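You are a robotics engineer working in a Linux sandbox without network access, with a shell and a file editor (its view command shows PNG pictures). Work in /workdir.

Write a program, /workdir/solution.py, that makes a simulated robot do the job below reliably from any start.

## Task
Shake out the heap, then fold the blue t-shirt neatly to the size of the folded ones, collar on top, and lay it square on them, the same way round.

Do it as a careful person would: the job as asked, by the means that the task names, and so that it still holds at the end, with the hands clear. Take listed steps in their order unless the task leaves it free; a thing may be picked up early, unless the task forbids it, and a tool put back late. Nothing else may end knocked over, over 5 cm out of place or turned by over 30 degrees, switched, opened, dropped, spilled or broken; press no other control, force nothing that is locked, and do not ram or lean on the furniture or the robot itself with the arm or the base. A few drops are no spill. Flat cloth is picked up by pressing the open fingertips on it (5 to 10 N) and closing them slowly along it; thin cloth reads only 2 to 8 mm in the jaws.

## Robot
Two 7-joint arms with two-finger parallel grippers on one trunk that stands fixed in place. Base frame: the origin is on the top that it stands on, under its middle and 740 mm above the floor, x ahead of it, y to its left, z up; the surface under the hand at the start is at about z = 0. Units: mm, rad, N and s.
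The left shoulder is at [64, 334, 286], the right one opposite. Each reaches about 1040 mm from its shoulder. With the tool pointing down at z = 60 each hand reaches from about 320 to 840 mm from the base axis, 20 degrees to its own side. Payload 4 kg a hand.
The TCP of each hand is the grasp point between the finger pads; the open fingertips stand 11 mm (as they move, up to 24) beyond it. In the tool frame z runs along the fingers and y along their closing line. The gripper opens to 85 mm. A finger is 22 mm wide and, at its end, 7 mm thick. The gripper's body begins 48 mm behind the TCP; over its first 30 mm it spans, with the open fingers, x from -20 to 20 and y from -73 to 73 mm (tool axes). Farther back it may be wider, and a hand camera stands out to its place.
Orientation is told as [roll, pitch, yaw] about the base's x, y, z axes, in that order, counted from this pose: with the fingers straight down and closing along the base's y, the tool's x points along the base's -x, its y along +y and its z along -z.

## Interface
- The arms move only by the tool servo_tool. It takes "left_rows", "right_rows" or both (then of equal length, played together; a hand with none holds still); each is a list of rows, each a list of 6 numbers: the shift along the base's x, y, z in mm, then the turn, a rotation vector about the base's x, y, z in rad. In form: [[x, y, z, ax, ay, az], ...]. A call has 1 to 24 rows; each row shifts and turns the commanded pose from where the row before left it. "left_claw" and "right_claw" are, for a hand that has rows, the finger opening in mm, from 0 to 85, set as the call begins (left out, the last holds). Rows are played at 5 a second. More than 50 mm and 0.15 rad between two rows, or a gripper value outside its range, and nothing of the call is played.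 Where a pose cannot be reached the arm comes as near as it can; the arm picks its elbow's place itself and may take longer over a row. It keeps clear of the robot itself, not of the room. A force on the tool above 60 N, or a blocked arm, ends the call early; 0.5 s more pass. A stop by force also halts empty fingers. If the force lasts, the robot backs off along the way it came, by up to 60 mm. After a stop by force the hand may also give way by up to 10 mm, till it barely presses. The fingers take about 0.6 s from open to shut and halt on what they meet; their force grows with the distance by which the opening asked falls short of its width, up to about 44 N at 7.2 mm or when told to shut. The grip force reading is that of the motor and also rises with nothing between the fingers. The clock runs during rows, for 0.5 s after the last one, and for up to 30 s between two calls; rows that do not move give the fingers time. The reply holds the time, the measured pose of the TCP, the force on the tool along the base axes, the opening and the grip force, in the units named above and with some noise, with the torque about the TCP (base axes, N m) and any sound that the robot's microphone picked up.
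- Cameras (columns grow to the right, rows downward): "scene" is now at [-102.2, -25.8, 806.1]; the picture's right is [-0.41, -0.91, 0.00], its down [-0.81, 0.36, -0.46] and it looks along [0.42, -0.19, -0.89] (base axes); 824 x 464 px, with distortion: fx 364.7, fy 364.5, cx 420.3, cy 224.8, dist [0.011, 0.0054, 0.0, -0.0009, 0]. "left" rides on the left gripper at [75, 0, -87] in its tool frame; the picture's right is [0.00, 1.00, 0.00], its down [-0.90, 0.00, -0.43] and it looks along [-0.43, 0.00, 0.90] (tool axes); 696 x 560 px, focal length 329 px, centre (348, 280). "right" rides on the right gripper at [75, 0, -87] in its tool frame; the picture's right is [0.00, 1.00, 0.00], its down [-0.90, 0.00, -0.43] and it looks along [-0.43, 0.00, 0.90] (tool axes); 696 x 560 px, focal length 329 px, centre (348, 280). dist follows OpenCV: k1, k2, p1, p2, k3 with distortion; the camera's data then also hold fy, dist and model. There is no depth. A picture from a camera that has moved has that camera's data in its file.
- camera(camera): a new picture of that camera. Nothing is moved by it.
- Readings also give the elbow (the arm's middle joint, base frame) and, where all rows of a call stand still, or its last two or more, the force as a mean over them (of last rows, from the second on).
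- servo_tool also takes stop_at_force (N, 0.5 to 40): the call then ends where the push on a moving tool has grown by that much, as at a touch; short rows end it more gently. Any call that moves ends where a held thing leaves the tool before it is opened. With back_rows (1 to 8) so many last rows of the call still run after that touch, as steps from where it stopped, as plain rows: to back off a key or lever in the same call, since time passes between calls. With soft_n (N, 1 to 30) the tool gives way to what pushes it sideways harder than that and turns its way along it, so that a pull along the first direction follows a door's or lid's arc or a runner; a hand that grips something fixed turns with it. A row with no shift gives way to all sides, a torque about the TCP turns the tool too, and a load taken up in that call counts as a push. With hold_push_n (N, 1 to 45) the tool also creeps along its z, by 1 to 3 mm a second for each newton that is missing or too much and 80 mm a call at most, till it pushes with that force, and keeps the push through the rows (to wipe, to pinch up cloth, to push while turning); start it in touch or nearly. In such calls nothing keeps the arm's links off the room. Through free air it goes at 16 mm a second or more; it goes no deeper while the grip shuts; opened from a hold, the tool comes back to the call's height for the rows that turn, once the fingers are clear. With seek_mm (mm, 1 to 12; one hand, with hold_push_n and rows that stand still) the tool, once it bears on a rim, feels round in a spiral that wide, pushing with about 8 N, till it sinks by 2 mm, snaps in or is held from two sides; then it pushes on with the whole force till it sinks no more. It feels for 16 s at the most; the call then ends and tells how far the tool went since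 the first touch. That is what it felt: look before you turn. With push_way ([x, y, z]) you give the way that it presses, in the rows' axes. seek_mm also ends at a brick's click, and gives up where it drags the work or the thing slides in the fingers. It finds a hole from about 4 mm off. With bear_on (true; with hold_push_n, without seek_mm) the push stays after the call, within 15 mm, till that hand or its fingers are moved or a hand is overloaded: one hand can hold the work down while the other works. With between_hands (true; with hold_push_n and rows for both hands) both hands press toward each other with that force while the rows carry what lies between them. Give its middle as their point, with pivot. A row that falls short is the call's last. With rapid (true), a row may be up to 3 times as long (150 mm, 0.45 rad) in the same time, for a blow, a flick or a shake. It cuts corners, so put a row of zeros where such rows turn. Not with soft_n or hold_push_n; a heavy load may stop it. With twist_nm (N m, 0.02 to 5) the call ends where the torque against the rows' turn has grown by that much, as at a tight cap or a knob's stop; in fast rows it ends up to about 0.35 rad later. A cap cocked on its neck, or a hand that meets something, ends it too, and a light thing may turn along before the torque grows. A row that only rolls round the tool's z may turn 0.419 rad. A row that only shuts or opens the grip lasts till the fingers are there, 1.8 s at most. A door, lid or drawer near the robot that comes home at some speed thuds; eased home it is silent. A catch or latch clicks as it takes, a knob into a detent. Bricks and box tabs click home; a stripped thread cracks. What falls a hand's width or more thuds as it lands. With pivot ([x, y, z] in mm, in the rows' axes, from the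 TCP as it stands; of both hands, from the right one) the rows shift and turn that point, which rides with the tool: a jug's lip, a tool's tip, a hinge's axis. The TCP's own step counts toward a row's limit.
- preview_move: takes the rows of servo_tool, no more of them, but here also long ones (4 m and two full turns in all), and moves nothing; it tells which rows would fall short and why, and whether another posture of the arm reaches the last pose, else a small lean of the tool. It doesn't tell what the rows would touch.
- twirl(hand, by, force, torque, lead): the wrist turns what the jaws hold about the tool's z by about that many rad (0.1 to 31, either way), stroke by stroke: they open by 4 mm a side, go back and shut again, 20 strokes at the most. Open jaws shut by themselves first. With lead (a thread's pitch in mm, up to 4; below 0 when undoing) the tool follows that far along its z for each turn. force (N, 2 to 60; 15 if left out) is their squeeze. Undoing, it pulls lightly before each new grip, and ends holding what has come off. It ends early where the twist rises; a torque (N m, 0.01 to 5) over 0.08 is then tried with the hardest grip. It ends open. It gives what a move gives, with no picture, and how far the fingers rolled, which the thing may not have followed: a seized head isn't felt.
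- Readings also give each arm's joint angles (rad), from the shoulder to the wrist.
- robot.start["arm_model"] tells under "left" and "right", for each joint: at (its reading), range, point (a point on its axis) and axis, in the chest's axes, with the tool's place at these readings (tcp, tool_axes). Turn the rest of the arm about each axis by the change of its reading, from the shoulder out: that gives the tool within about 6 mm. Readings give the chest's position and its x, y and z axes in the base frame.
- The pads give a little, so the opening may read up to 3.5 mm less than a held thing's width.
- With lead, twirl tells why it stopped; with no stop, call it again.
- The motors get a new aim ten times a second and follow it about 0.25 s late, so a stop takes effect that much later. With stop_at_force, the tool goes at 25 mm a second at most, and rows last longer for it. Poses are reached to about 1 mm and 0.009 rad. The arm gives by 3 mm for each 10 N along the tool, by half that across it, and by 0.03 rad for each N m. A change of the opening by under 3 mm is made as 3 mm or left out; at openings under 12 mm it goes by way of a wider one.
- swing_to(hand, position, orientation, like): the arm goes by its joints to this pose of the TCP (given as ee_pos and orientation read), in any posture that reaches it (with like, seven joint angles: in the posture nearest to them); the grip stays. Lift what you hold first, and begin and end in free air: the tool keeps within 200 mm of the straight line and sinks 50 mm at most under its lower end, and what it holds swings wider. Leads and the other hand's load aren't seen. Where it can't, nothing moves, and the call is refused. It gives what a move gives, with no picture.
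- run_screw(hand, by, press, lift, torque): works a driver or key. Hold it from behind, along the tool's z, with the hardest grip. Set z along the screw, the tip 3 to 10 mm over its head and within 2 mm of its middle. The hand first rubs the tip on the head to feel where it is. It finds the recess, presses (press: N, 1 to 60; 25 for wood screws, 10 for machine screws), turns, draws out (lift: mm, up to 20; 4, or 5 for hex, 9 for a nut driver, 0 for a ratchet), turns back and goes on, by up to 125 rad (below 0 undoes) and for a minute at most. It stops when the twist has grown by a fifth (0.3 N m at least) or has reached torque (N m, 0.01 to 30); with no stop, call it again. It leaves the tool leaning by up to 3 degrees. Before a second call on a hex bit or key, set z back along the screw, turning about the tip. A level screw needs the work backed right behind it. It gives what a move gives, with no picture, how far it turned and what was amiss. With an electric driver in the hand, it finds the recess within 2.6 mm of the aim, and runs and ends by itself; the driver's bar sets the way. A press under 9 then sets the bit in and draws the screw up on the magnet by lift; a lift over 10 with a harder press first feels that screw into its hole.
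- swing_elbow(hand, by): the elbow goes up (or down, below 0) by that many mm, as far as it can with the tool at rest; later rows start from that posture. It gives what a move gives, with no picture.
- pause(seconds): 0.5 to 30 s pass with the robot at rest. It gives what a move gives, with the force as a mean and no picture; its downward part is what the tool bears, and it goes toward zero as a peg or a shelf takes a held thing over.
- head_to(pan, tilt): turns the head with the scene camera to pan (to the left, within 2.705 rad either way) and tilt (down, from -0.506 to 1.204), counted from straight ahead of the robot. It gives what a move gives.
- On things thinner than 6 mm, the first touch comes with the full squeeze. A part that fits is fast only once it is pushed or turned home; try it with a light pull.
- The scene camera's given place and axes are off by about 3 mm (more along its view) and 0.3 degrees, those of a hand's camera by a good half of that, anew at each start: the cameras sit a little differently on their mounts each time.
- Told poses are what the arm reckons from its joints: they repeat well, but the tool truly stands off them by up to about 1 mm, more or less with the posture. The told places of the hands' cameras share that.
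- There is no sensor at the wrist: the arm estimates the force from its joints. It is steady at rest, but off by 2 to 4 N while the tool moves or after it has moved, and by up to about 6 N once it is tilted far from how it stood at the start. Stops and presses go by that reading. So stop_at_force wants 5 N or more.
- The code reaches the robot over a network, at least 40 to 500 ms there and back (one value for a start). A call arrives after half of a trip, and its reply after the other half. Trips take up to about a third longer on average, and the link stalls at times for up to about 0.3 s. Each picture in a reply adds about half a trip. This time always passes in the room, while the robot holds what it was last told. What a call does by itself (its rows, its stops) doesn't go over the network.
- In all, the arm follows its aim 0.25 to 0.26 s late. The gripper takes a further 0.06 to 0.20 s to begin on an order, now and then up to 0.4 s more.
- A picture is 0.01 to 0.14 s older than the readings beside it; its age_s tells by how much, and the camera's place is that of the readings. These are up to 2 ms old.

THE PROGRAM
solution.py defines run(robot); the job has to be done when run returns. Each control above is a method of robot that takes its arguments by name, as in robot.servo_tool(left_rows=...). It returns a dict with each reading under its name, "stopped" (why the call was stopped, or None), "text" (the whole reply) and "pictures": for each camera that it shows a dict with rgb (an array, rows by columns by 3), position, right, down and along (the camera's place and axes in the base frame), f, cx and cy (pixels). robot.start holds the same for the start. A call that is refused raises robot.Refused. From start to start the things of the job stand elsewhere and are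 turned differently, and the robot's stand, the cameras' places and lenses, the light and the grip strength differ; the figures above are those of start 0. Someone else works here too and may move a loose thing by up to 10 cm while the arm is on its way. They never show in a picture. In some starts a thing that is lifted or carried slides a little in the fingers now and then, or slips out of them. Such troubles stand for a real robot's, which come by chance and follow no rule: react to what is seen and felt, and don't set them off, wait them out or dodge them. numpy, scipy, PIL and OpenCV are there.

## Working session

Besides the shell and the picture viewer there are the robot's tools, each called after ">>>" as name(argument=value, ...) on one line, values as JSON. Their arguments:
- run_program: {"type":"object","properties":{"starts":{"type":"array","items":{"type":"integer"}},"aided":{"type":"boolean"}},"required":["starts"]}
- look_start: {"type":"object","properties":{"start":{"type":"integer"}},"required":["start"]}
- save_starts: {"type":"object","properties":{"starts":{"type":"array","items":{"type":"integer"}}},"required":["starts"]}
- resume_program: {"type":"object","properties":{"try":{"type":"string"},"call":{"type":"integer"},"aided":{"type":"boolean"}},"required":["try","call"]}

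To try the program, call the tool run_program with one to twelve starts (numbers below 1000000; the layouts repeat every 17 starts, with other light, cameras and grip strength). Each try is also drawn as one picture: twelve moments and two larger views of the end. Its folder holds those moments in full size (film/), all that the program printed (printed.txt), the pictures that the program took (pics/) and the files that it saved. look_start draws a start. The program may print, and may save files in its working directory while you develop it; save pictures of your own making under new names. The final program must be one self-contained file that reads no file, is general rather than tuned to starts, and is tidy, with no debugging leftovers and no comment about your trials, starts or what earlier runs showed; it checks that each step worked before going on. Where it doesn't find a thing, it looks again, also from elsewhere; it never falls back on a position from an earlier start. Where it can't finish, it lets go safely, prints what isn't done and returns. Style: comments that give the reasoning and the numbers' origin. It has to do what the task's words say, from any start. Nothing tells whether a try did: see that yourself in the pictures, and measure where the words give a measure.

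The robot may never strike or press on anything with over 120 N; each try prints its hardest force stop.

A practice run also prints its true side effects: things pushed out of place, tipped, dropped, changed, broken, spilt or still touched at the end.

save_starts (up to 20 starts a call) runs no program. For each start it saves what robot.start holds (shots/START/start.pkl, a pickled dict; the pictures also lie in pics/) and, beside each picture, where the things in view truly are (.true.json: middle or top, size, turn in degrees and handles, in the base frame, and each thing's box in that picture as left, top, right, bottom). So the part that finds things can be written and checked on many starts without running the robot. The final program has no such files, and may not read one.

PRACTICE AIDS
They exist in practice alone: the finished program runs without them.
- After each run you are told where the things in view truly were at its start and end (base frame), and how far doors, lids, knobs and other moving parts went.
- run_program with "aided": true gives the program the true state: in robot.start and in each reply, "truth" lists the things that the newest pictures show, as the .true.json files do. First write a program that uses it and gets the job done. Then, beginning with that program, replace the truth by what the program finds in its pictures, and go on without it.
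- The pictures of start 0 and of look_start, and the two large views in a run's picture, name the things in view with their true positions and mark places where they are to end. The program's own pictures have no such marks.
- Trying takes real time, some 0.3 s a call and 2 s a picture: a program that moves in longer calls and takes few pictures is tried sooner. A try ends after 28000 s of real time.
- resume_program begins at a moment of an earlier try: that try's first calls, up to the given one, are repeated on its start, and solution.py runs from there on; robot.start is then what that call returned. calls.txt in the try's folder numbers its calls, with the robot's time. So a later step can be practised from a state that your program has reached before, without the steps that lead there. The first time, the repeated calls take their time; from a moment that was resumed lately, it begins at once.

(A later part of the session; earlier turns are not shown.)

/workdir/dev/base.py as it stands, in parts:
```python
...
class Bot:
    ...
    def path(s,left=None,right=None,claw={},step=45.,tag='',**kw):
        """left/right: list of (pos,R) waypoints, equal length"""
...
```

```bash
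cd /workdir; ls -R runs/003_start0; cat runs/003_start0/calls.txt | cut -c1-300; grep -v truth runs/003_start0/printed.txt | cut -c1-250
```

```text
runs/003_start0:
calls.txt
film
film.png
p01_left.pkl
p02_right.pkl
p03_scene.pkl
p04_left.pkl
pics
printed.txt
solution.py

runs/003_start0/film:
00_0s.png
01_0s.png
02_7s.png
03_7s.png
04_13s.png
05_13s.png
06_20s.png
07_20s.png
08_23s.png
09_23s.png
10_26s.png
11_26s.png

runs/003_start0/pics:
000_left.json
000_left.png
000_right.json
000_right.png
000_scene.json
000_scene.png
003_left.json
003_left.png
007_right.json
007_right.png
015_scene.json
015_scene.png
017_left.json
017_left.png
1 1.5 s head_to
2 3.9 s servo_tool
3 4.2 s camera
4 7.0 s servo_tool
5 10.1 s servo_tool
6 10.3 s camera
7 13.2 s servo_tool
8 17.2 s servo_tool
9 19.6 s servo_tool
10 21.1 s servo_tool
11 22.7 s head_to
12 23.1 s camera
13 25.8 s servo_tool
14 26.1 s camera
head t 1.5 real 1 stop None []
     left [456.8, -53.0, 369.2] [0.0, 0.0, 0.0] F [0.0, 0.0, 0.0] open 85.0 0.0
     right [366.9, -454.2, 339.5] [0.0, 0.0, 0.0] F [0.1, 0.0, 0.0] open 85.0 0.0
time_s: 1.5
left_ee_pos: [456.8, -53.0, 369.2]
left_orientation: [0.0, 0.0, 0.0]
left_ft_force: [0.0, 0.0, 0.0]
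left_torque: [0.0, 0.01, 0.0]
left_opening: 85.0
left_grip_force: 0.0
left_joint angles: [0.824, 0.607, 0.14, 0.815, -0.08, 1.724, 2.421]
left_elbow: [228.0, 157.2, 630.9]
right_ee_pos: [366.9, -454.2, 339.5]
right_orientation: [0.0, 0.0, 0.0]
right_ft_force: [0.1, 0.0, 0.0]
right_torque: [0.0, 0.02, 0.0]
right_opening: 85.0
right_grip_force: 0.0
right_joint angles: [-0.017, 0.045, 0.394, 1.71, -0.017, 1.389, -2.728]
right_elbow: [81.1, -335.9, 706.0]
chest position: [0.1, -0.0, 285.8]
chest axes: [[1.0, 0.0, 0.0], [0.0, 1.0, 0.0], [0.0, 0.0, 1.0]]
head pan, tilt: [-0.002, 1.098]
 t 3.9 real 2 stop None []
     left [379.4, 230.9, 220.2] [-0.005, 0.3, 0.0] F [0.8, -0.3, 0.5] open 85.0 0.0
     right [366.8, -454.2, 339.6] [0.0, 0.0, 0.0] F [0.1, 0.0, 0.0] open 85.0 0.0
time_s: 3.9
left_ee_pos: [379.4, 230.9, 220.2]
left_orientation: [-0.005, 0.3, 0.0]
left_ft_force: [0.8, -0.3, 0.5]
left_torque: [-0.08, 0.1, 0.05]
left_opening: 85.0
left_grip_force: 0.0
left_joint angles: [0.37, 0.372, 0.192, 1.745, -0.131, 1.328, 3.011]
left_elbow: [205.9, 279.0, 677.0]
right_ee_pos: [366.8, -454.2, 339.6]
right_orientation: [0.0, 0.0, 0.0]
right_ft_force: [0.1, 0.0, 0.0]
right_torque: [0.01, 0.01, 0.01]
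right_opening: 85.0
right_grip_force: 0.0
right_joint angles: [-0.017, 0.045, 0.394, 1.71, -0.017, 1.389, -2.728]
right_elbow: [81.1, -335.9, 706.0]
left joints allow a turn about the tool's z of: [0.175, -6.283]
chest position: [0.1, -0.0, 285.8]
chest axes: [[1.0, 0.0, 0.0], [0.0, 1.0, 0.0], [0.0, 0.0, 1.0]]
head pan, tilt: [-0.002, 1.098]
cam left t None real 3 stop None ['left']
 t 7.0 real 4 stop None []
     left [400.2, 399.5, 350.8] [0.002, 0.0, 0.0] F [0.7, 1.1, 0.0] open 85.0 0.0
     right [366.9, -454.2, 339.5] [0.0, 0.002, 0.0] F [0.1, 0.1, 0.0] open 85.0 0.0
 t 10.1 real 6 stop None []
     left [400.3, 399.4, 350.7] [0.003, 0.002, 0.0] F [0.6, 1.2, 0.0] open 85.0 0.1
     right [231.0, -206.5, 200.2] [-0.007, 0.0, -0.002] F [1.7, -1.0, 0.6] open 85.0 0.1
cam right t None real 7 stop None ['right']
 t 13.2 real 15 stop None []
     left [400.2, 399.4, 350.9] [0.003, 0.0, 0.0] F [1.1, 1.4, -0.1] open 85.0 0.1
     right [232.6, -204.6, 70.9] [-0.009, 0.007, 0.0] F [0.4, -0.5, 1.9] open 85.0 0.7
time_s: 13.2
left_ee_pos: [400.2, 399.4, 350.9]
left_orientation: [0.003, 0.0, 0.0]
left_ft_force: [1.1, 1.4, -0.1]
left_torque: [-0.31, 0.09, 0.04]
left_opening: 85.0
left_grip_force: 0.1
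left_joint angles: [-1.189, 0.26, -1.246, 1.602, 0.251, 1.459, 3.067]
left_elbow: [89.1, 429.0, 694.0]
right_ee_pos: [232.6, -204.6, 70.9]
right_orientation: [-0.009, 0.007, 0.0]
right_ft_force: [0.4, -0.5, 1.9]
right_torque: [0.26, 0.03, 0.12]
right_opening: 85.0
right_grip_force: 0.7
right_joint angles: [-1.606, -0.953, -1.503, 2.527, -1.122, 1.11, -2.238]
right_elbow: [61.0, 17.1, 524.0]
right joints allow a turn about the tool's z of: [0.0, 0.0]
chest position: [0.1, -0.0, 285.8]
chest axes: [[1.0, 0.0, 0.0], [0.0, 1.0, 0.0], [0.0, 0.0, 1.0]]
head pan, tilt: [-0.002, 1.098]
grip t 17.2 real 41 stop None []
     left [400.2, 399.3, 350.9] [0.003, 0.0, 0.0] F [1.1, 1.5, -0.1] open 85.0 0.0
     right [232.6, -204.8, 71.4] [-0.005, 0.007, 0.0] F [0.3, -0.9, 2.1] open 9.4 43.6
time_s: 17.2
left_ee_pos: [400.2, 399.3, 350.9]
left_orientation: [0.003, 0.0, 0.0]
left_ft_force: [1.1, 1.5, -0.1]
left_mean force: [1.12, 1.43, -0.09]
left_torque: [-0.31, 0.1, 0.06]
left_opening: 85.0
left_grip_force: 0.0
left_joint angles: [-1.189, 0.26, -1.246, 1.602, 0.251, 1.459, 3.067]
left_elbow: [89.1, 429.0, 694.0]
right_ee_pos: [232.6, -204.8, 71.4]
right_orientation: [-0.005, 0.007, 0.0]
right_ft_force: [0.3, -0.9, 2.1]
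right_mean force: [0.27, -0.71, 2.18]
right_torque: [0.3, 0.01, 0.11]
right_opening: 9.4
right_grip_force: 43.6
right_joint angles: [-1.611, -0.949, -1.501, 2.527, -1.122, 1.114, -2.232]
right_elbow: [62.0, 15.9, 525.2]
right joints allow a turn about the tool's z of: [0.0, 0.0]
chest position: [0.1, -0.0, 285.8]
chest axes: [[1.0, 0.0, 0.0], [0.0, 1.0, 0.0], [0.0, 0.0, 1.0]]
head pan, tilt: [-0.002, 1.098]
 t 19.6 real 57 stop None []
     left [400.2, 399.3, 350.9] [0.003, 0.0, 0.0] F [1.1, 1.4, -0.1] open 85.0 0.1
     right [297.7, -150.3, 399.0] [0.0, 0.002, 0.0] F [0.7, -0.1, -1.3] open 9.4 43.7
 t 21.1 real 66 stop None []
     left [400.3, 399.3, 350.9] [0.003, 0.0, 0.0] F [1.1, 1.5, -0.2] open 85.0 0.1
     right [326.9, -136.5, 484.0] [0.0, 0.0, -0.002] F [-0.1, -0.7, 0.7] open 9.4 43.5
head t 22.7 real 74 stop None []
     left [400.2, 399.4, 350.9] [0.003, 0.0, 0.0] F [1.1, 1.5, -0.1] open 85.0 0.0
     right [326.9, -136.4, 483.8] [0.0, 0.0, -0.002] F [-0.1, -0.8, 0.6] open 9.4 43.6
cam scene t None real 77 stop None ['scene']
 t 25.8 real 93 stop None []
     left [400.1, 400.2, 400.3] [-1.194, -0.002, 0.004] F [2.9, 2.9, 1.2] open 85.0 0.1
     right [327.0, -136.8, 484.1] [0.0, -0.005, -0.002] F [-0.4, -0.8, 0.3] open 9.4 43.8
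cam left t None real 96 stop None ['left']
```

View /workdir/runs/003_start0/film.png

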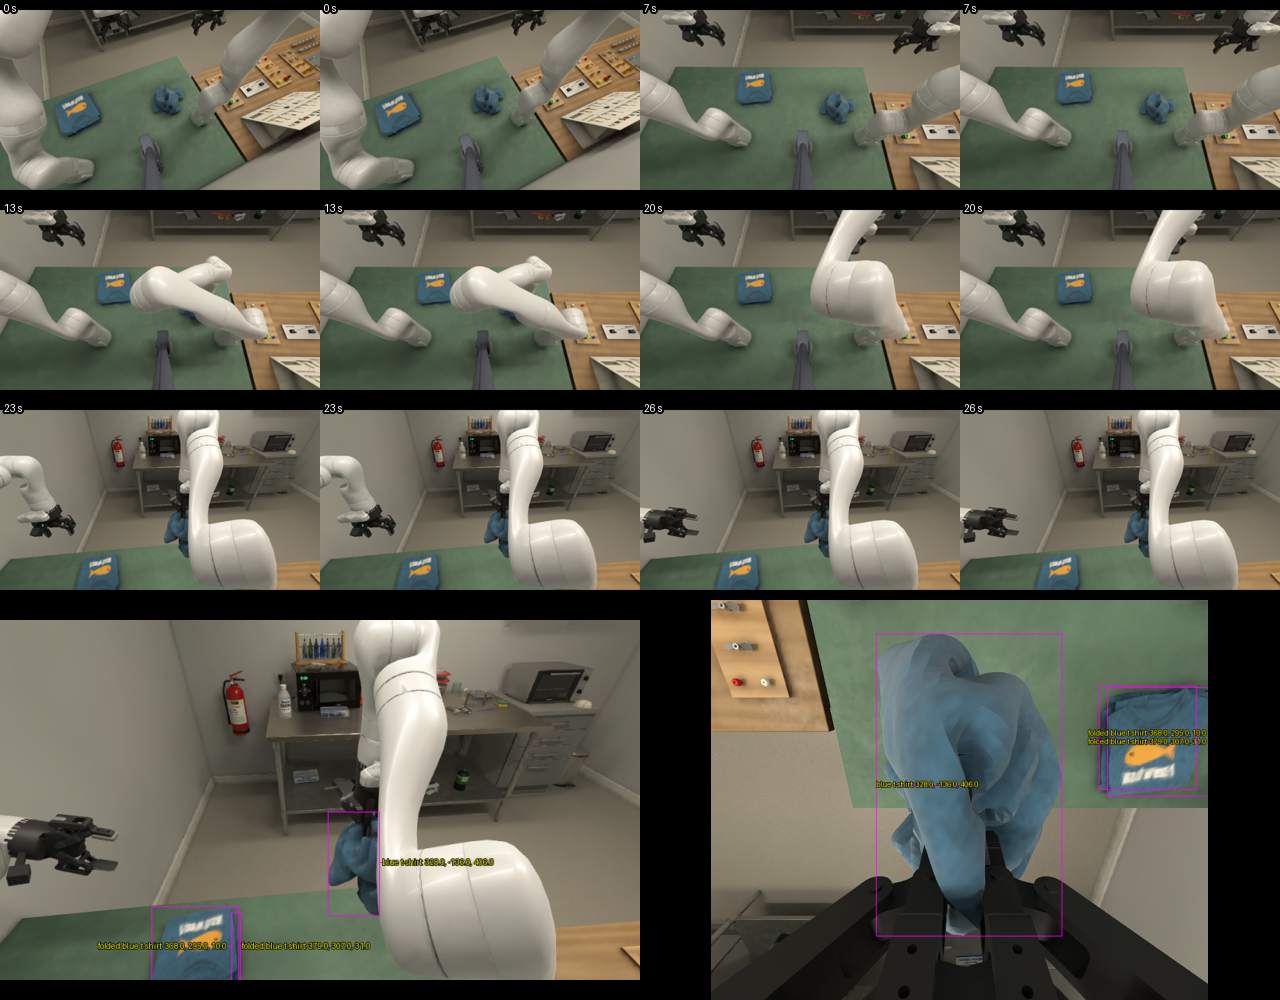

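```bash
cd /workdir; cat > dev/kin.py <<'E'
import numpy as np, pickle
from scipy.spatial.transform import Rotation as Rot
R0=np.diag([-1.,1.,-1.])
def rpy(r=0,p=0,y=0): return Rot.from_euler('xyz',[r,p,y]).as_matrix()@R0
def rod(a,t):
    K=np.array([[0,-a[2],a[1]],[a[2],0,-a[0]],[-a[1],a[0],0]])
    return np.eye(3)+np.sin(t)*K+(1-np.cos(t))*K@K
class Arm:
    def __init__(s,start,h):
        m=start['arm_model'][h]; c=np.array(start['chest position'])
        s.at=np.array(m['at']); s.rng=np.array(m['range']); s.P=np.array(m['point'])+c
        s.A=np.array(m['axis']); s.A/=np.linalg.norm(s.A,axis=1)[:,None]
        s.tcp=np.array(m['tcp'])+c; s.R=np.array(m['tool_axes']).T
    def fk(s,q):
        R=np.eye(3); t=np.zeros(3); P=[];A=[]
        for i in range(7):
            P.append(R@s.P[i]+t); A.append(R@s.A[i])
            r=rod(s.A[i],q[i]-s.at[i]); t=t+R@(s.P[i]-r@s.P[i]); R=R@r
        return R@s.tcp+t,R@s.R,np.array(P),np.array(A)
E
python3 -c "
import sys; sys.path.insert(0,'dev')
from kin import *
np.set_printoptions(precision=3,suppress=True)
s=pickle.load(open('shots/0/start.pkl','rb'))
for h in('left','right'):
    a=Arm(s,h); p,R,P,A=a.fk(np.zeros(7)); print(p,R,P,A,sep='\n')
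print(a.fk([-1.606, -0.953, -1.503, 2.527, -1.122, 1.11, -2.238])[:3])
import cv2
a=cv2.imread('runs/003_start0/pics/003_left.png');b=cv2.imread('runs/003_start0/pics/017_left.png')
cv2.imwrite('/tmp/a.png',np.hstack([a,b]))
"
```

```text
[  60.06   328.612 1330.493]
[[-1. -0.  0.]
 [ 0. -1. -0.]
 [ 0. -0.  1.]]
[[  60.1    330.     157.5  ]
 [  60.037  335.376  285.8  ]
 [  60.087  341.777  496.292]
 [  60.103  335.4    706.647]
 [  60.056  328.993  915.026]
 [  60.06   328.839 1020.993]
 [  60.049  328.657 1188.493]]
[[ 0.  0. -1.]
 [-0.  1.  0.]
 [-0. -0.  1.]
 [ 0.  1.  0.]
 [ 0.  0.  1.]
 [ 0.  1. -0.]
 [ 0. -0.  1.]]
[  60.231 -328.596 1330.457]
[[-1. -0. -0.]
 [ 0. -1. -0.]
 [-0. -0.  1.]]
[[  60.1   -330.     157.5  ]
 [  60.093 -335.401  285.8  ]
 [  60.097 -341.738  496.215]
 [  60.132 -335.328  706.643]
 [  60.226 -328.974  915.065]
 [  60.171 -328.883 1020.957]
 [  60.173 -328.645 1188.457]]
[[ 0.  0.  1.]
 [-0.  1.  0.]
 [-0.  0. -1.]
 [ 0.  1.  0.]
 [-0. -0. -1.]
 [ 0.  1.  0.]
 [ 0.  0. -1.]]
(array([ 232.934, -204.99 ,   70.985]), array([[-1.   ,  0.001, -0.007],
       [ 0.001,  1.   , -0.01 ],
       [ 0.007, -0.01 , -1.   ]]), array([[  60.1  , -330.   ,  157.5  ],
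       [  54.703, -329.803,  285.8  ],
       [  54.392, -158.167,  407.683],
       [  61.007,   16.944,  524.36 ],
       [ 176.288, -127.078,  427.159],
       [ 234.7  , -202.052,  380.466],
       [ 233.79 , -203.535,  212.975]]))
```

View /tmp/a.png

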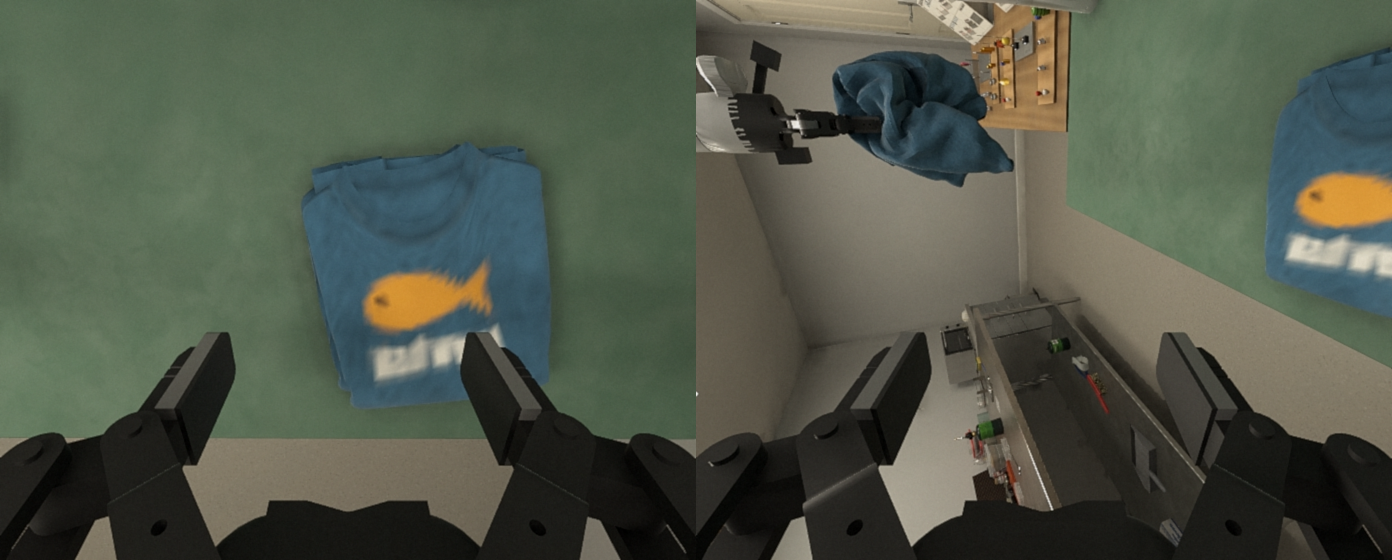

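```bash
cd /workdir; cat > dev/base.py <<'E'
import time, pickle
import numpy as np, cv2
from scipy.spatial.transform import Rotation as Rot, Slerp
R0=np.diag([-1.,1.,-1.])
def rpy(r=0,p=0,y=0): return Rot.from_euler('xyz',[r,p,y]).as_matrix()@R0
def unit(v): v=np.array(v,float); return v/np.linalg.norm(v)
def frame(z,x):
    z=unit(z); x=np.array(x,float); x=unit(x-z*(x@z)); return np.stack([x,np.cross(z,x),z],1)
class Bot:
    def __init__(s,robot):
        s.r=robot; s.last=robot.start; s.n=0; s.truth=None
        s.cmd={h:s.pose(h) for h in('left','right')}
        s.note(robot.start,'start')
    def pose(s,h): return np.array(s.last[h+'_ee_pos'],float), rpy(*s.last[h+'_orientation'])
    def note(s,rep,tag=''):
        s.last=rep if 'left_ee_pos' in rep else s.last
        print(tag,'t',rep.get('time_s'),'real %.0f'%(time.time()-T0),'stop',rep.get('stopped'))
        for h in('left','right'):
            if h+'_ee_pos' in rep: print('    ',h,rep[h+'_ee_pos'],rep[h+'_orientation'],'F',rep[h+'_ft_force'],'open',rep[h+'_opening'],rep[h+'_grip_force'],rep[h+'_joint angles'])
        for l in rep['text'].split('\n'):
            if not l.startswith(('left_','right_','chest','head','time_s','truth')) and l.strip(): print('     >>',l[:300])
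        for t in rep.get('truth') or []:
            if t['name']=='blue t-shirt':
                s.truth=t; print('     truth',t['own_corners'],t['neck'],t['lies_open'])
        return rep
    def path(s,left=None,right=None,claw={},step=45.,tag='',**kw):
        """left/right: list of (pos,R) waypoints, equal length"""
        W={h:w for h,w in(('left',left),('right',right)) if w is not None}
        cur={}
        for h in W:
            m=s.pose(h); c=s.cmd[h]
            ok=np.linalg.norm(m[0]-c[0])<4 and Rot.from_matrix(m[1]@c[1].T).magnitude()<0.03
            cur[h]=c if ok else m
        rows={h:[] for h in W}
        for i in range(len(next(iter(W.values())))):
            n=1; D={}
            for h in W:
                p,R=W[h][i]; R=cur[h][1] if R is None else R
                dp=np.array(p,float)-cur[h][0]; dr=Rot.from_matrix(R@cur[h][1].T).as_rotvec()
                D[h]=(dp,dr); cur[h]=(np.array(p,float),R)
                n=max(n,int(np.ceil(np.linalg.norm(dp)/step)),int(np.ceil(np.linalg.norm(dr)/(0.42 if kw.get('rapid') else 0.14))))
            for h in W: rows[h]+=[list(map(float,np.r_[D[h][0],D[h][1]]/n))]*n
        s.cmd.update(cur)
        N=len(next(iter(rows.values())))
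        for k in range(0,N,24):
            a={h+'_rows':rows[h][k:k+24] for h in W}
            a.update({h+'_claw':c for h,c in claw.items()})
            rep=s.note(s.r.servo_tool(**a,**kw),tag)
            if rep['stopped']: break
        for h in W:
            e=np.linalg.norm(s.pose(h)[0]-cur[h][0])
            if e>5: print('     SHORT',h,e)
        return rep
    def go(s,h,p,R=None,claw=None,**kw):
        return s.path(**{h:[(p,R)]},claw={} if claw is None else {h:claw},**kw)
    def swing(s,h,p,R,like=None):
        o=Rot.from_matrix(R@R0.T).as_euler('xyz')
        kw={} if like is None else dict(like=list(map(float,like)))
        rep=s.note(s.r.swing_to(hand=h,position=list(map(float,p)),orientation=list(map(float,o)),**kw),'swing')
        s.cmd[h]=(np.array(p,float),R); return rep
    def grip(s,h,c,n=1,**kw):
        return s.note(s.r.servo_tool(**{h+'_rows':[[0]*6]*n,h+'_claw':c},**kw),'grip')
    def snap(s,c,tag=''):
        rep=s.note(s.r.camera(camera=c),'cam %d %s %s'%(s.n+1,c,tag))
        p=rep['pictures'][c]; s.n+=1
        pickle.dump(dict(p,truth=s.truth,tag=tag,hands={h:s.pose(h) for h in('left','right')}),open(f'p{s.n:02d}_{c}.pkl','wb'))
        return p
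    def head(s,p,t): return s.note(s.r.head_to(pan=p,tilt=t),'head')
T0=time.time()
E
cat > dev/e2.py <<'E'
def run(robot):
    b=Bot(robot)
    c=np.array(b.truth['centre']); top=b.truth['top_z']
    b.head(-0.15,0.65)
    Rg=frame([0.1,-0.5,-0.85],[0,0,1])
    b.swing('right',[480,-520,350],frame([0.3,1,-0.3],[0,0,1]))
    b.swing('left',[c[0],c[1]+30,230],Rg)
    b.snap('left'); b.snap('right')
    b.go('left',[c[0],c[1],100],claw=50)
    b.snap('left'); b.snap('right')
    b.grip('left',0)
    Rh=frame([0.45,-0.87,-0.2],[0,0,1])
    b.path(left=[([c[0]+30,c[1]+20,300],Rg),([380,-120,800],Rh)])
    b.snap('scene','lifted')
    z=[0,0,0,0,0,0]
    b.note(robot.servo_tool(left_rows=[[0,0,-140,0,0,0],[0,0,140,0,0,0]]*4,rapid=True),'shake')
    b.snap('scene','shaken')
    b.note(robot.servo_tool(left_rows=[[0,0,-140,0,0,0],z,[0,0,140,0,0,0],z]*3,rapid=True),'shake')
    b.snap('scene','shaken2'); b.snap('right')
E
cat dev/base.py dev/e2.py > solution.py
```

```text
(no output)
```

>>> run_program(starts=[0,1,5,12], aided=true)

```text
start 0: the program ran to its end; ended at 46 s after 16 calls; force stops 0; side effects: shop tee is still touched; picture: runs/004_start0/film.png
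truly, at the start (base frame, mm): blue t-shirt middle [231.0, -206.0, 36.0], its own corners (two of the hem, then the upper outer ends) [[226.0, -132.0, 1.0], [256.0, -178.0, 2.0], [241.0, -306.0, 1.0], [162.0, -161.0, 5.0]], the middle of its top edge [223.0, -239.0, 52.0], 17% lying open; white bead middle [245.0, -540.0, 23.0], turned 90.0 degrees; red bead middle [245.0, -600.0, 23.0], turned 90.0 degrees; lure propeller middle [183.0, -570.0, 26.0], turned 90.0 degrees; lure parts board middle [150.0, -570.0, 14.0], turned 90.0 degrees; striped lure body middle [57.0, -540.0, 36.0], turned 90.0 degrees
truly, at the end (base frame, mm): blue t-shirt middle [394.0, -154.0, 605.0], its own corners (two of the hem, then the upper outer ends) [[362.0, -119.0, 362.0], [389.0, -177.0, 432.0], [460.0, -163.0, 637.0], [340.0, -215.0, 489.0]], the middle of its top edge [451.0, -157.0, 721.0], 9% lying open; white bead middle [245.0, -540.0, 23.0], turned 90.0 degrees; red bead middle [245.0, -600.0, 23.0], turned 90.0 degrees; lure propeller middle [183.0, -570.0, 26.0], turned 90.0 degrees
out the tool's z of: [4.363, -4.712]
     truth [[226.0, -132.0, 1.0], [256.0, -178.0, 2.0], [241.0, -306.0, 1.0], [161.0, -161.0, 4.0]] [210.0, -255.0, 24.0] 0.17
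 t 32.2 real 65 stop None
     left [379.0, -120.9, 799.7] [0.002, 1.366, 2.047] F [5.6, 2.2, 0.3] open 2.0 43.7 [1.984, -0.133, 0.976, 1.114, -0.086, 0.745, 0.187]
     right [479.9, -520.3, 349.7] [0.012, 1.293, -1.854] F [-3.3, -2.4, -0.2] open 85.0 0.1 [-1.037, 0.808, -0.148, 1.248, -0.906, 1.925, 2.232]
     >> left joints allow a turn about the tool's z of: [3.491, -3.316]
     truth [[357.0, -116.0, 372.0], [378.0, -174.0, 438.0], [463.0, -172.0, 643.0], [338.0, -217.0, 495.0]] [452.0, -165.0, 722.0] 0.1
cam 5 scene lifted t None real 69 stop None
     >> taken
     truth [[358.0, -120.0, 372.0], [381.0, -175.0, 438.0], [464.0, -172.0, 643.0], [342.0, -219.0, 494.0]] [453.0, -164.0, 723.0] 0.09
shake t 38.3 real 99 stop None
     left [379.9, -120.2, 799.6] [0.0, 1.366, 2.047] F [3.4, 2.9, -1.0] open 2.0 43.8 [2.039, -0.145, 1.005, 1.115, -0.045, 0.744, 0.164]
     right [479.9, -520.3, 349.8] [0.012, 1.293, -1.854] F [-3.3, -2.4, -0.2] open 85.0 0.0 [-1.037, 0.808, -0.148, 1.248, -0.906, 1.925, 2.232]
     >> left joints allow a turn about the tool's z of: [3.491, -3.316]
     truth [[365.0, -117.0, 361.0], [385.0, -176.0, 432.0], [458.0, -172.0, 638.0], [334.0, -207.0, 488.0]] [449.0, -164.0, 721.0] 0.09
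cam 6 scene shaken t None real 102 stop None
     >> taken
     truth [[367.0, -117.0, 361.0], [387.0, -175.0, 431.0], [458.0, -172.0, 638.0], [333.0, -211.0, 489.0]] [449.0, -164.0, 721.0] 0.09
shake t 45.1 real 130 stop None
     left [380.6, -119.3, 800.8] [-0.002, 1.367, 2.045] F [4.6, 1.2, -0.6] open 2.0 43.2 [2.054, -0.148, 1.018, 1.11, -0.04, 0.749, 0.162]
     right [479.9, -520.3, 349.7] [0.01, 1.295, -1.853] F [-3.4, -2.4, -0.3] open 85.0 0.2 [-1.037, 0.808, -0.148, 1.248, -0.906, 1.925, 2.232]
     >> left joints allow a turn about the tool's z of: [3.491, -3.316]
     truth [[361.0, -120.0, 362.0], [389.0, -176.0, 432.0], [460.0, -162.0, 637.0], [341.0, -215.0, 490.0]] [452.0, -156.0, 721.0] 0.09
cam 7 scene shaken2 t None real 133 stop None
     >> taken
     truth [[364.0, -117.0, 362.0], [391.0, -175.0, 432.0], [459.0, -162.0, 637.0], [340.0, -214.0, 489.0]] [451.0, -156.0, 721.0] 0.09
cam 8 right  t None real 135 stop None
     >> taken
     truth [[363.0, -120.0, 361.0], [389.0, -177.0, 432.0], [459.0, -163.0, 636.0], [339.0, -215.0, 489.0]] [451.0, -157.0, 720.0] 0.09

start 1: the program ran to its end; ended at 41 s after 16 calls; force stops 0; side effects: shop tee is still touched; picture: runs/004_start1/film.png
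truly, at the start (base frame, mm): blue t-shirt middle [234.0, -219.0, 36.0], its own corners (two of the hem, then the upper outer ends) [[312.0, -222.0, 2.0], [232.0, -244.0, 5.0], [232.0, -120.0, 1.0], [295.0, -290.0, 2.0]], the middle of its top edge [148.0, -165.0, 5.0], 17% lying open; lure parts board middle [150.0, -570.0, 14.0], turned 90.0 degrees; lure propeller middle [120.0, -570.0, 26.0], turned 90.0 degrees; folded blue t-shirt middle [348.0, 193.0, 31.0], turned 99.0 degrees; striped lure body middle [57.0, -540.0, 36.0], turned 90.0 degrees; folded blue t-shirt middle [337.0, 181.0, 10.0], turned 97.0 degrees
truly, at the end (base frame, mm): blue t-shirt middle [395.0, -146.0, 642.0], its own corners (two of the hem, then the upper outer ends) [[374.0, -92.0, 555.0], [388.0, -140.0, 558.0], [354.0, -171.0, 501.0], [451.0, -110.0, 511.0]], the middle of its top edge [352.0, -216.0, 558.0], 12% lying open; white bead middle [245.0, -540.0, 23.0], turned 90.0 degrees; red bead middle [245.0, -600.0, 23.0], turned 90.0 degrees; lure propeller middle [183.0, -570.0, 26.0], turned 90.0 degrees
allow a turn about the tool's z of: [4.189, -4.538]
     truth [[312.0, -222.0, 2.0], [233.0, -245.0, 4.0], [232.0, -120.0, 1.0], [295.0, -290.0, 2.0]] [147.0, -164.0, 6.0] 0.17
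 t 29.3 real 69 stop None
     left [379.9, -119.6, 800.8] [0.009, 1.37, 2.059] F [-0.2, 2.8, 2.3] open 3.1 40.9 [1.995, -0.138, 0.977, 1.115, -0.063, 0.742, 0.171]
     right [480.0, -520.4, 350.2] [-0.009, 1.29, -1.873] F [1.5, -0.9, 0.8] open 85.2 0.0 [-1.042, 0.808, -0.161, 1.243, -0.899, 1.922, 2.22]
     >> left joints allow a turn about the tool's z of: [3.491, -3.316]
     truth [[378.0, -95.0, 561.0], [403.0, -138.0, 567.0], [366.0, -169.0, 504.0], [465.0, -117.0, 515.0]] [361.0, -219.0, 562.0] 0.13
cam 5 scene lifted t None real 73 stop None
     >> taken
     truth [[371.0, -98.0, 561.0], [396.0, -139.0, 567.0], [358.0, -171.0, 505.0], [454.0, -118.0, 514.0]] [356.0, -222.0, 563.0] 0.13
shake t 35.0 real 115 stop None
     left [379.6, -120.1, 800.5] [0.002, 1.368, 2.052] F [0.5, 1.7, -0.3] open 3.1 40.9 [2.019, -0.141, 0.991, 1.115, -0.049, 0.744, 0.162]
     right [480.0, -520.4, 350.2] [-0.009, 1.29, -1.873] F [1.5, -1.0, 0.8] open 85.2 0.1 [-1.042, 0.808, -0.161, 1.243, -0.899, 1.92, 2.22]
     >> left joints allow a turn about the tool's z of: [3.491, -3.316]
     truth [[372.0, -95.0, 556.0], [388.0, -141.0, 559.0], [351.0, -169.0, 502.0], [448.0, -112.0, 511.0]] [348.0, -215.0, 560.0] 0.12
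cam 6 scene shaken t None real 118 stop None
     >> taken
     truth [[371.0, -94.0, 555.0], [386.0, -141.0, 558.0], [351.0, -170.0, 502.0], [447.0, -114.0, 510.0]] [347.0, -215.0, 560.0] 0.12
shake t 40.5 real 151 stop None
     left [379.9, -120.2, 800.1] [0.004, 1.368, 2.054] F [0.6, 2.8, 1.9] open 2.8 40.9 [2.026, -0.143, 0.993, 1.117, -0.044, 0.74, 0.161]
     right [480.0, -520.3, 350.2] [-0.009, 1.29, -1.873] F [1.5, -1.0, 0.7] open 85.2 0.0 [-1.042, 0.808, -0.161, 1.243, -0.899, 1.92, 2.22]
     >> left joints allow a turn about the tool's z of: [3.491, -3.316]
     truth [[372.0, -95.0, 555.0], [387.0, -141.0, 558.0], [351.0, -170.0, 502.0], [447.0, -111.0, 510.0]] [350.0, -216.0, 559.0] 0.12
cam 7 scene shaken2 t None real 154 stop None
     >> taken
     truth [[371.0, -94.0, 555.0], [386.0, -142.0, 558.0], [353.0, -171.0, 501.0], [448.0, -113.0, 510.0]] [349.0, -215.0, 559.0] 0.12
cam 8 right  t None real 155 stop None
     >> taken
     truth [[374.0, -93.0, 555.0], [388.0, -140.0, 558.0], [353.0, -171.0, 501.0], [450.0, -112.0, 510.0]] [351.0, -216.0, 559.0] 0.12

start 5: the program ran to its end; ended at 41 s after 16 calls; force stops 0; side effects: shop tee is still touched; picture: runs/004_start5/film.png
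truly, at the start (base frame, mm): blue t-shirt middle [254.0, -202.0, 36.0], its own corners (two of the hem, then the upper outer ends) [[176.0, -198.0, 2.0], [256.0, -176.0, 5.0], [256.0, -300.0, 1.0], [193.0, -130.0, 2.0]], the middle of its top edge [340.0, -256.0, 5.0], 17% lying open; white bead middle [245.0, -540.0, 23.0], turned 90.0 degrees; red bead middle [245.0, -600.0, 23.0], turned 90.0 degrees; lure propeller middle [183.0, -570.0, 26.0], turned 90.0 degrees; lure parts board middle [150.0, -570.0, 14.0], turned 90.0 degrees; folded blue t-shirt middle [376.0, 249.0, 31.0], turned 101.0 degrees; striped lure body middle [57.0, -540.0, 36.0], turned 90.0 degrees; folded blue t-shirt middle [365.0, 237.0, 10.0], turned 99.0 degrees
truly, at the end (base frame, mm): blue t-shirt middle [395.0, -150.0, 664.0], its own corners (two of the hem, then the upper outer ends) [[426.0, -190.0, 614.0], [366.0, -143.0, 664.0], [442.0, -130.0, 506.0], [387.0, -219.0, 517.0]], the middle of its top edge [431.0, -80.0, 541.0], 11% lying open; white bead middle [245.0, -540.0, 23.0], turned 90.0 degrees; red bead middle [245.0, -600.0, 23.0], turned 90.0 degrees; lure propeller middle [183.0, -570.0, 26.0], turned 90.0 degrees
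n about the tool's z of: [4.189, -4.712]
     truth [[176.0, -198.0, 2.0], [255.0, -176.0, 5.0], [256.0, -300.0, 1.0], [193.0, -130.0, 2.0]] [341.0, -256.0, 5.0] 0.17
 t 29.8 real 64 stop None
     left [380.1, -119.6, 801.1] [-0.005, 1.367, 2.042] F [5.6, -1.8, -4.4] open 4.4 44.0 [1.843, -0.108, 0.892, 1.11, -0.173, 0.754, 0.239]
     right [480.0, -519.6, 349.6] [-0.007, 1.292, -1.869] F [3.9, 1.5, -5.2] open 85.1 0.1 [-1.038, 0.808, -0.157, 1.246, -0.899, 1.922, 2.224]
     >> left joints allow a turn about the tool's z of: [3.491, -3.316]
     truth [[433.0, -198.0, 625.0], [372.0, -144.0, 665.0], [445.0, -131.0, 512.0], [391.0, -224.0, 523.0]] [436.0, -81.0, 544.0] 0.11
cam 5 scene lifted t None real 67 stop None
     >> taken
     truth [[428.0, -202.0, 624.0], [371.0, -144.0, 665.0], [443.0, -135.0, 512.0], [390.0, -222.0, 522.0]] [434.0, -82.0, 543.0] 0.11
shake t 35.2 real 99 stop None
     left [379.8, -120.0, 800.6] [-0.011, 1.363, 2.037] F [5.6, -5.1, -3.3] open 4.4 43.8 [1.874, -0.11, 0.915, 1.105, -0.161, 0.759, 0.232]
     right [480.0, -519.6, 349.6] [-0.007, 1.292, -1.871] F [3.9, 1.6, -5.1] open 85.1 0.1 [-1.038, 0.808, -0.157, 1.246, -0.899, 1.92, 2.224]
     >> left joints allow a turn about the tool's z of: [3.491, -3.316]
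     truth [[424.0, -189.0, 614.0], [366.0, -141.0, 664.0], [442.0, -126.0, 507.0], [386.0, -216.0, 516.0]] [430.0, -75.0, 542.0] 0.11
cam 6 scene shaken t None real 101 stop None
     >> taken
     truth [[425.0, -193.0, 616.0], [367.0, -142.0, 664.0], [440.0, -123.0, 506.0], [385.0, -218.0, 517.0]] [430.0, -77.0, 541.0] 0.11
shake t 40.7 real 130 stop None
     left [379.4, -120.0, 800.9] [-0.009, 1.367, 2.039] F [7.3, -3.8, -5.0] open 4.4 43.8 [1.904, -0.117, 0.932, 1.108, -0.138, 0.752, 0.22]
     right [480.0, -519.6, 349.6] [-0.007, 1.292, -1.869] F [4.0, 1.6, -5.1] open 85.1 0.1 [-1.04, 0.808, -0.157, 1.246, -0.899, 1.922, 2.224]
     >> left joints allow a turn about the tool's z of: [3.491, -3.316]
     truth [[422.0, -194.0, 615.0], [365.0, -144.0, 665.0], [439.0, -130.0, 506.0], [387.0, -220.0, 518.0]] [428.0, -79.0, 541.0] 0.11
cam 7 scene shaken2 t None real 132 stop None
     >> taken
     truth [[423.0, -194.0, 615.0], [365.0, -144.0, 665.0], [441.0, -133.0, 507.0], [387.0, -220.0, 518.0]] [429.0, -81.0, 541.0] 0.11
cam 8 right  t None real 133 stop None
     >> taken
     truth [[426.0, -190.0, 614.0], [366.0, -144.0, 664.0], [442.0, -132.0, 506.0], [387.0, -220.0, 518.0]] [430.0, -81.0, 541.0] 0.11

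start 12: the program ran to its end; ended at 45 s after 16 calls; force stops 0; side effects: shop tee is still touched; picture: runs/004_start12/film.png
truly, at the start (base frame, mm): blue t-shirt middle [257.0, -214.0, 36.0], its own corners (two of the hem, then the upper outer ends) [[262.0, -288.0, 1.0], [232.0, -242.0, 2.0], [247.0, -114.0, 1.0], [326.0, -259.0, 5.0]], the middle of its top edge [265.0, -181.0, 52.0], 17% lying open; white bead middle [245.0, -540.0, 23.0], turned 90.0 degrees; red bead middle [245.0, -600.0, 23.0], turned 90.0 degrees; lure propeller middle [183.0, -570.0, 26.0], turned 90.0 degrees; lure parts board middle [150.0, -570.0, 14.0], turned 90.0 degrees; striped lure body middle [57.0, -540.0, 36.0], turned 90.0 degrees
truly, at the end (base frame, mm): blue t-shirt middle [397.0, -152.0, 625.0], its own corners (two of the hem, then the upper outer ends) [[424.0, -203.0, 399.0], [408.0, -137.0, 432.0], [350.0, -117.0, 617.0], [475.0, -146.0, 536.0]], the middle of its top edge [412.0, -88.0, 717.0], 10% lying open; white bead middle [245.0, -540.0, 23.0], turned 90.0 degrees; red bead middle [245.0, -600.0, 23.0], turned 90.0 degrees; lure propeller middle [183.0, -570.0, 26.0], turned 90.0 degrees
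low a turn about the tool's z of: [4.189, -4.538]
     truth [[262.0, -289.0, 1.0], [232.0, -242.0, 2.0], [247.0, -113.0, 1.0], [326.0, -259.0, 4.0]] [267.0, -163.0, 30.0] 0.17
 t 33.1 real 76 stop None
     left [380.0, -120.3, 799.5] [0.007, 1.37, 2.056] F [1.2, -1.2, -3.0] open 7.2 6.5 [1.609, -0.084, 0.717, 1.117, -0.269, 0.75, 0.293]
     right [480.4, -519.5, 350.1] [-0.016, 1.291, -1.874] F [4.5, -2.6, -1.4] open 85.2 0.1 [-1.026, 0.808, -0.136, 1.241, -0.909, 1.932, 2.227]
     >> left joints allow a turn about the tool's z of: [3.491, -3.316]
     truth [[424.0, -215.0, 411.0], [422.0, -148.0, 439.0], [352.0, -120.0, 616.0], [483.0, -167.0, 544.0]] [414.0, -93.0, 713.0] 0.1
cam 5 scene lifted t None real 79 stop None
     >> taken
     truth [[427.0, -216.0, 411.0], [425.0, -147.0, 439.0], [354.0, -120.0, 616.0], [484.0, -166.0, 544.0]] [413.0, -93.0, 713.0] 0.1
shake t 38.7 real 111 stop None
     left [380.8, -120.3, 799.4] [0.005, 1.368, 2.056] F [1.3, 0.3, -1.7] open 7.2 7.0 [1.632, -0.084, 0.738, 1.114, -0.265, 0.754, 0.29]
     right [480.4, -519.5, 350.2] [-0.016, 1.291, -1.874] F [4.5, -2.7, -1.4] open 85.2 0.0 [-1.026, 0.808, -0.136, 1.241, -0.909, 1.932, 2.227]
     >> left joints allow a turn about the tool's z of: [3.491, -3.316]
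     truth [[426.0, -206.0, 398.0], [409.0, -141.0, 430.0], [350.0, -120.0, 615.0], [475.0, -152.0, 535.0]] [412.0, -90.0, 714.0] 0.1
cam 6 scene shaken t None real 113 stop None
     >> taken
     truth [[426.0, -207.0, 398.0], [409.0, -141.0, 431.0], [350.0, -120.0, 615.0], [475.0, -150.0, 535.0]] [412.0, -89.0, 714.0] 0.1
shake t 44.9 real 143 stop None
     left [380.1, -118.8, 801.3] [0.011, 1.37, 2.059] F [0.0, 0.0, -3.3] open 7.2 6.7 [1.625, -0.086, 0.731, 1.112, -0.267, 0.756, 0.291]
     right [480.4, -519.5, 350.1] [-0.016, 1.291, -1.874] F [4.5, -2.7, -1.5] open 85.2 0.0 [-1.026, 0.808, -0.138, 1.241, -0.909, 1.932, 2.227]
     >> left joints allow a turn about the tool's z of: [3.491, -3.316]
     truth [[424.0, -205.0, 400.0], [407.0, -139.0, 432.0], [350.0, -117.0, 617.0], [475.0, -146.0, 537.0]] [412.0, -87.0, 717.0] 0.1
cam 7 scene shaken2 t None real 145 stop None
     >> taken
     truth [[424.0, -204.0, 399.0], [407.0, -138.0, 432.0], [350.0, -117.0, 617.0], [474.0, -146.0, 537.0]] [412.0, -88.0, 717.0] 0.1
cam 8 right  t None real 146 stop None
     >> taken
     truth [[424.0, -203.0, 399.0], [408.0, -137.0, 432.0], [350.0, -117.0, 617.0], [475.0, -146.0, 537.0]] [412.0, -88.0, 717.0] 0.1
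```

```bash
cd /workdir; ls runs
```

```text
002_start9
003_start0
004_start0
004_start1
004_start12
004_start5
```

```bash
cd /workdir; cat > dev/show.py <<'E'
import sys,glob,pickle,cv2,numpy as np
# usage: show.py out cols scale files...
def sheet(ims,cols,out):
    h=max(i.shape[0] for i in ims); w=max(i.shape[1] for i in ims)
    rows=(len(ims)+cols-1)//cols; S=np.zeros((rows*h,cols*w,3),np.uint8)
    for k,i in enumerate(ims): S[k//cols*h:k//cols*h+i.shape[0],k%cols*w:k%cols*w+i.shape[1]]=i
    cv2.imwrite(out,S)
if __name__=='__main__':
    out,cols,sc=sys.argv[1],int(sys.argv[2]),float(sys.argv[3]); ims=[]
    for f in sys.argv[4:]:
        if f.endswith('pkl'):
            p=pickle.load(open(f,'rb')); im=p['rgb'][:,:,::-1].copy(); t=p.get('tag','')
        else: im=cv2.imread(f); t=''
        im=cv2.resize(im,None,fx=sc,fy=sc,interpolation=cv2.INTER_AREA if sc<1 else cv2.INTER_CUBIC)
        cv2.putText(im,f.replace('runs/','').replace('.pkl','').replace('start','s')+' '+str(t),(3,12),0,0.42,(0,255,255),1); ims.append(im)
    sheet(ims,cols,out)
E
python3 dev/show.py /tmp/a.png 2 0.9 runs/004_start{0,1,5,12}/p07*.pkl runs/004_start{0,1}/p08*.pkl; grep -v '>>' runs/004_start0/printed.txt | grep -E "real" | head -30
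```

```text
start t 0.0 real 0 stop None
head t 1.5 real 1 stop None
swing t 16.7 real 12 stop None
swing t 22.1 real 16 stop None
cam 1 left  t None real 17 stop None
cam 2 right  t None real 18 stop None
 t 24.6 real 22 stop None
cam 3 left  t None real 24 stop None
cam 4 right  t None real 27 stop None
grip t 26.9 real 36 stop None
 t 32.2 real 65 stop None
cam 5 scene lifted t None real 69 stop None
shake t 38.3 real 99 stop None
cam 6 scene shaken t None real 102 stop None
shake t 45.1 real 130 stop None
cam 7 scene shaken2 t None real 133 stop None
cam 8 right  t None real 135 stop None
```

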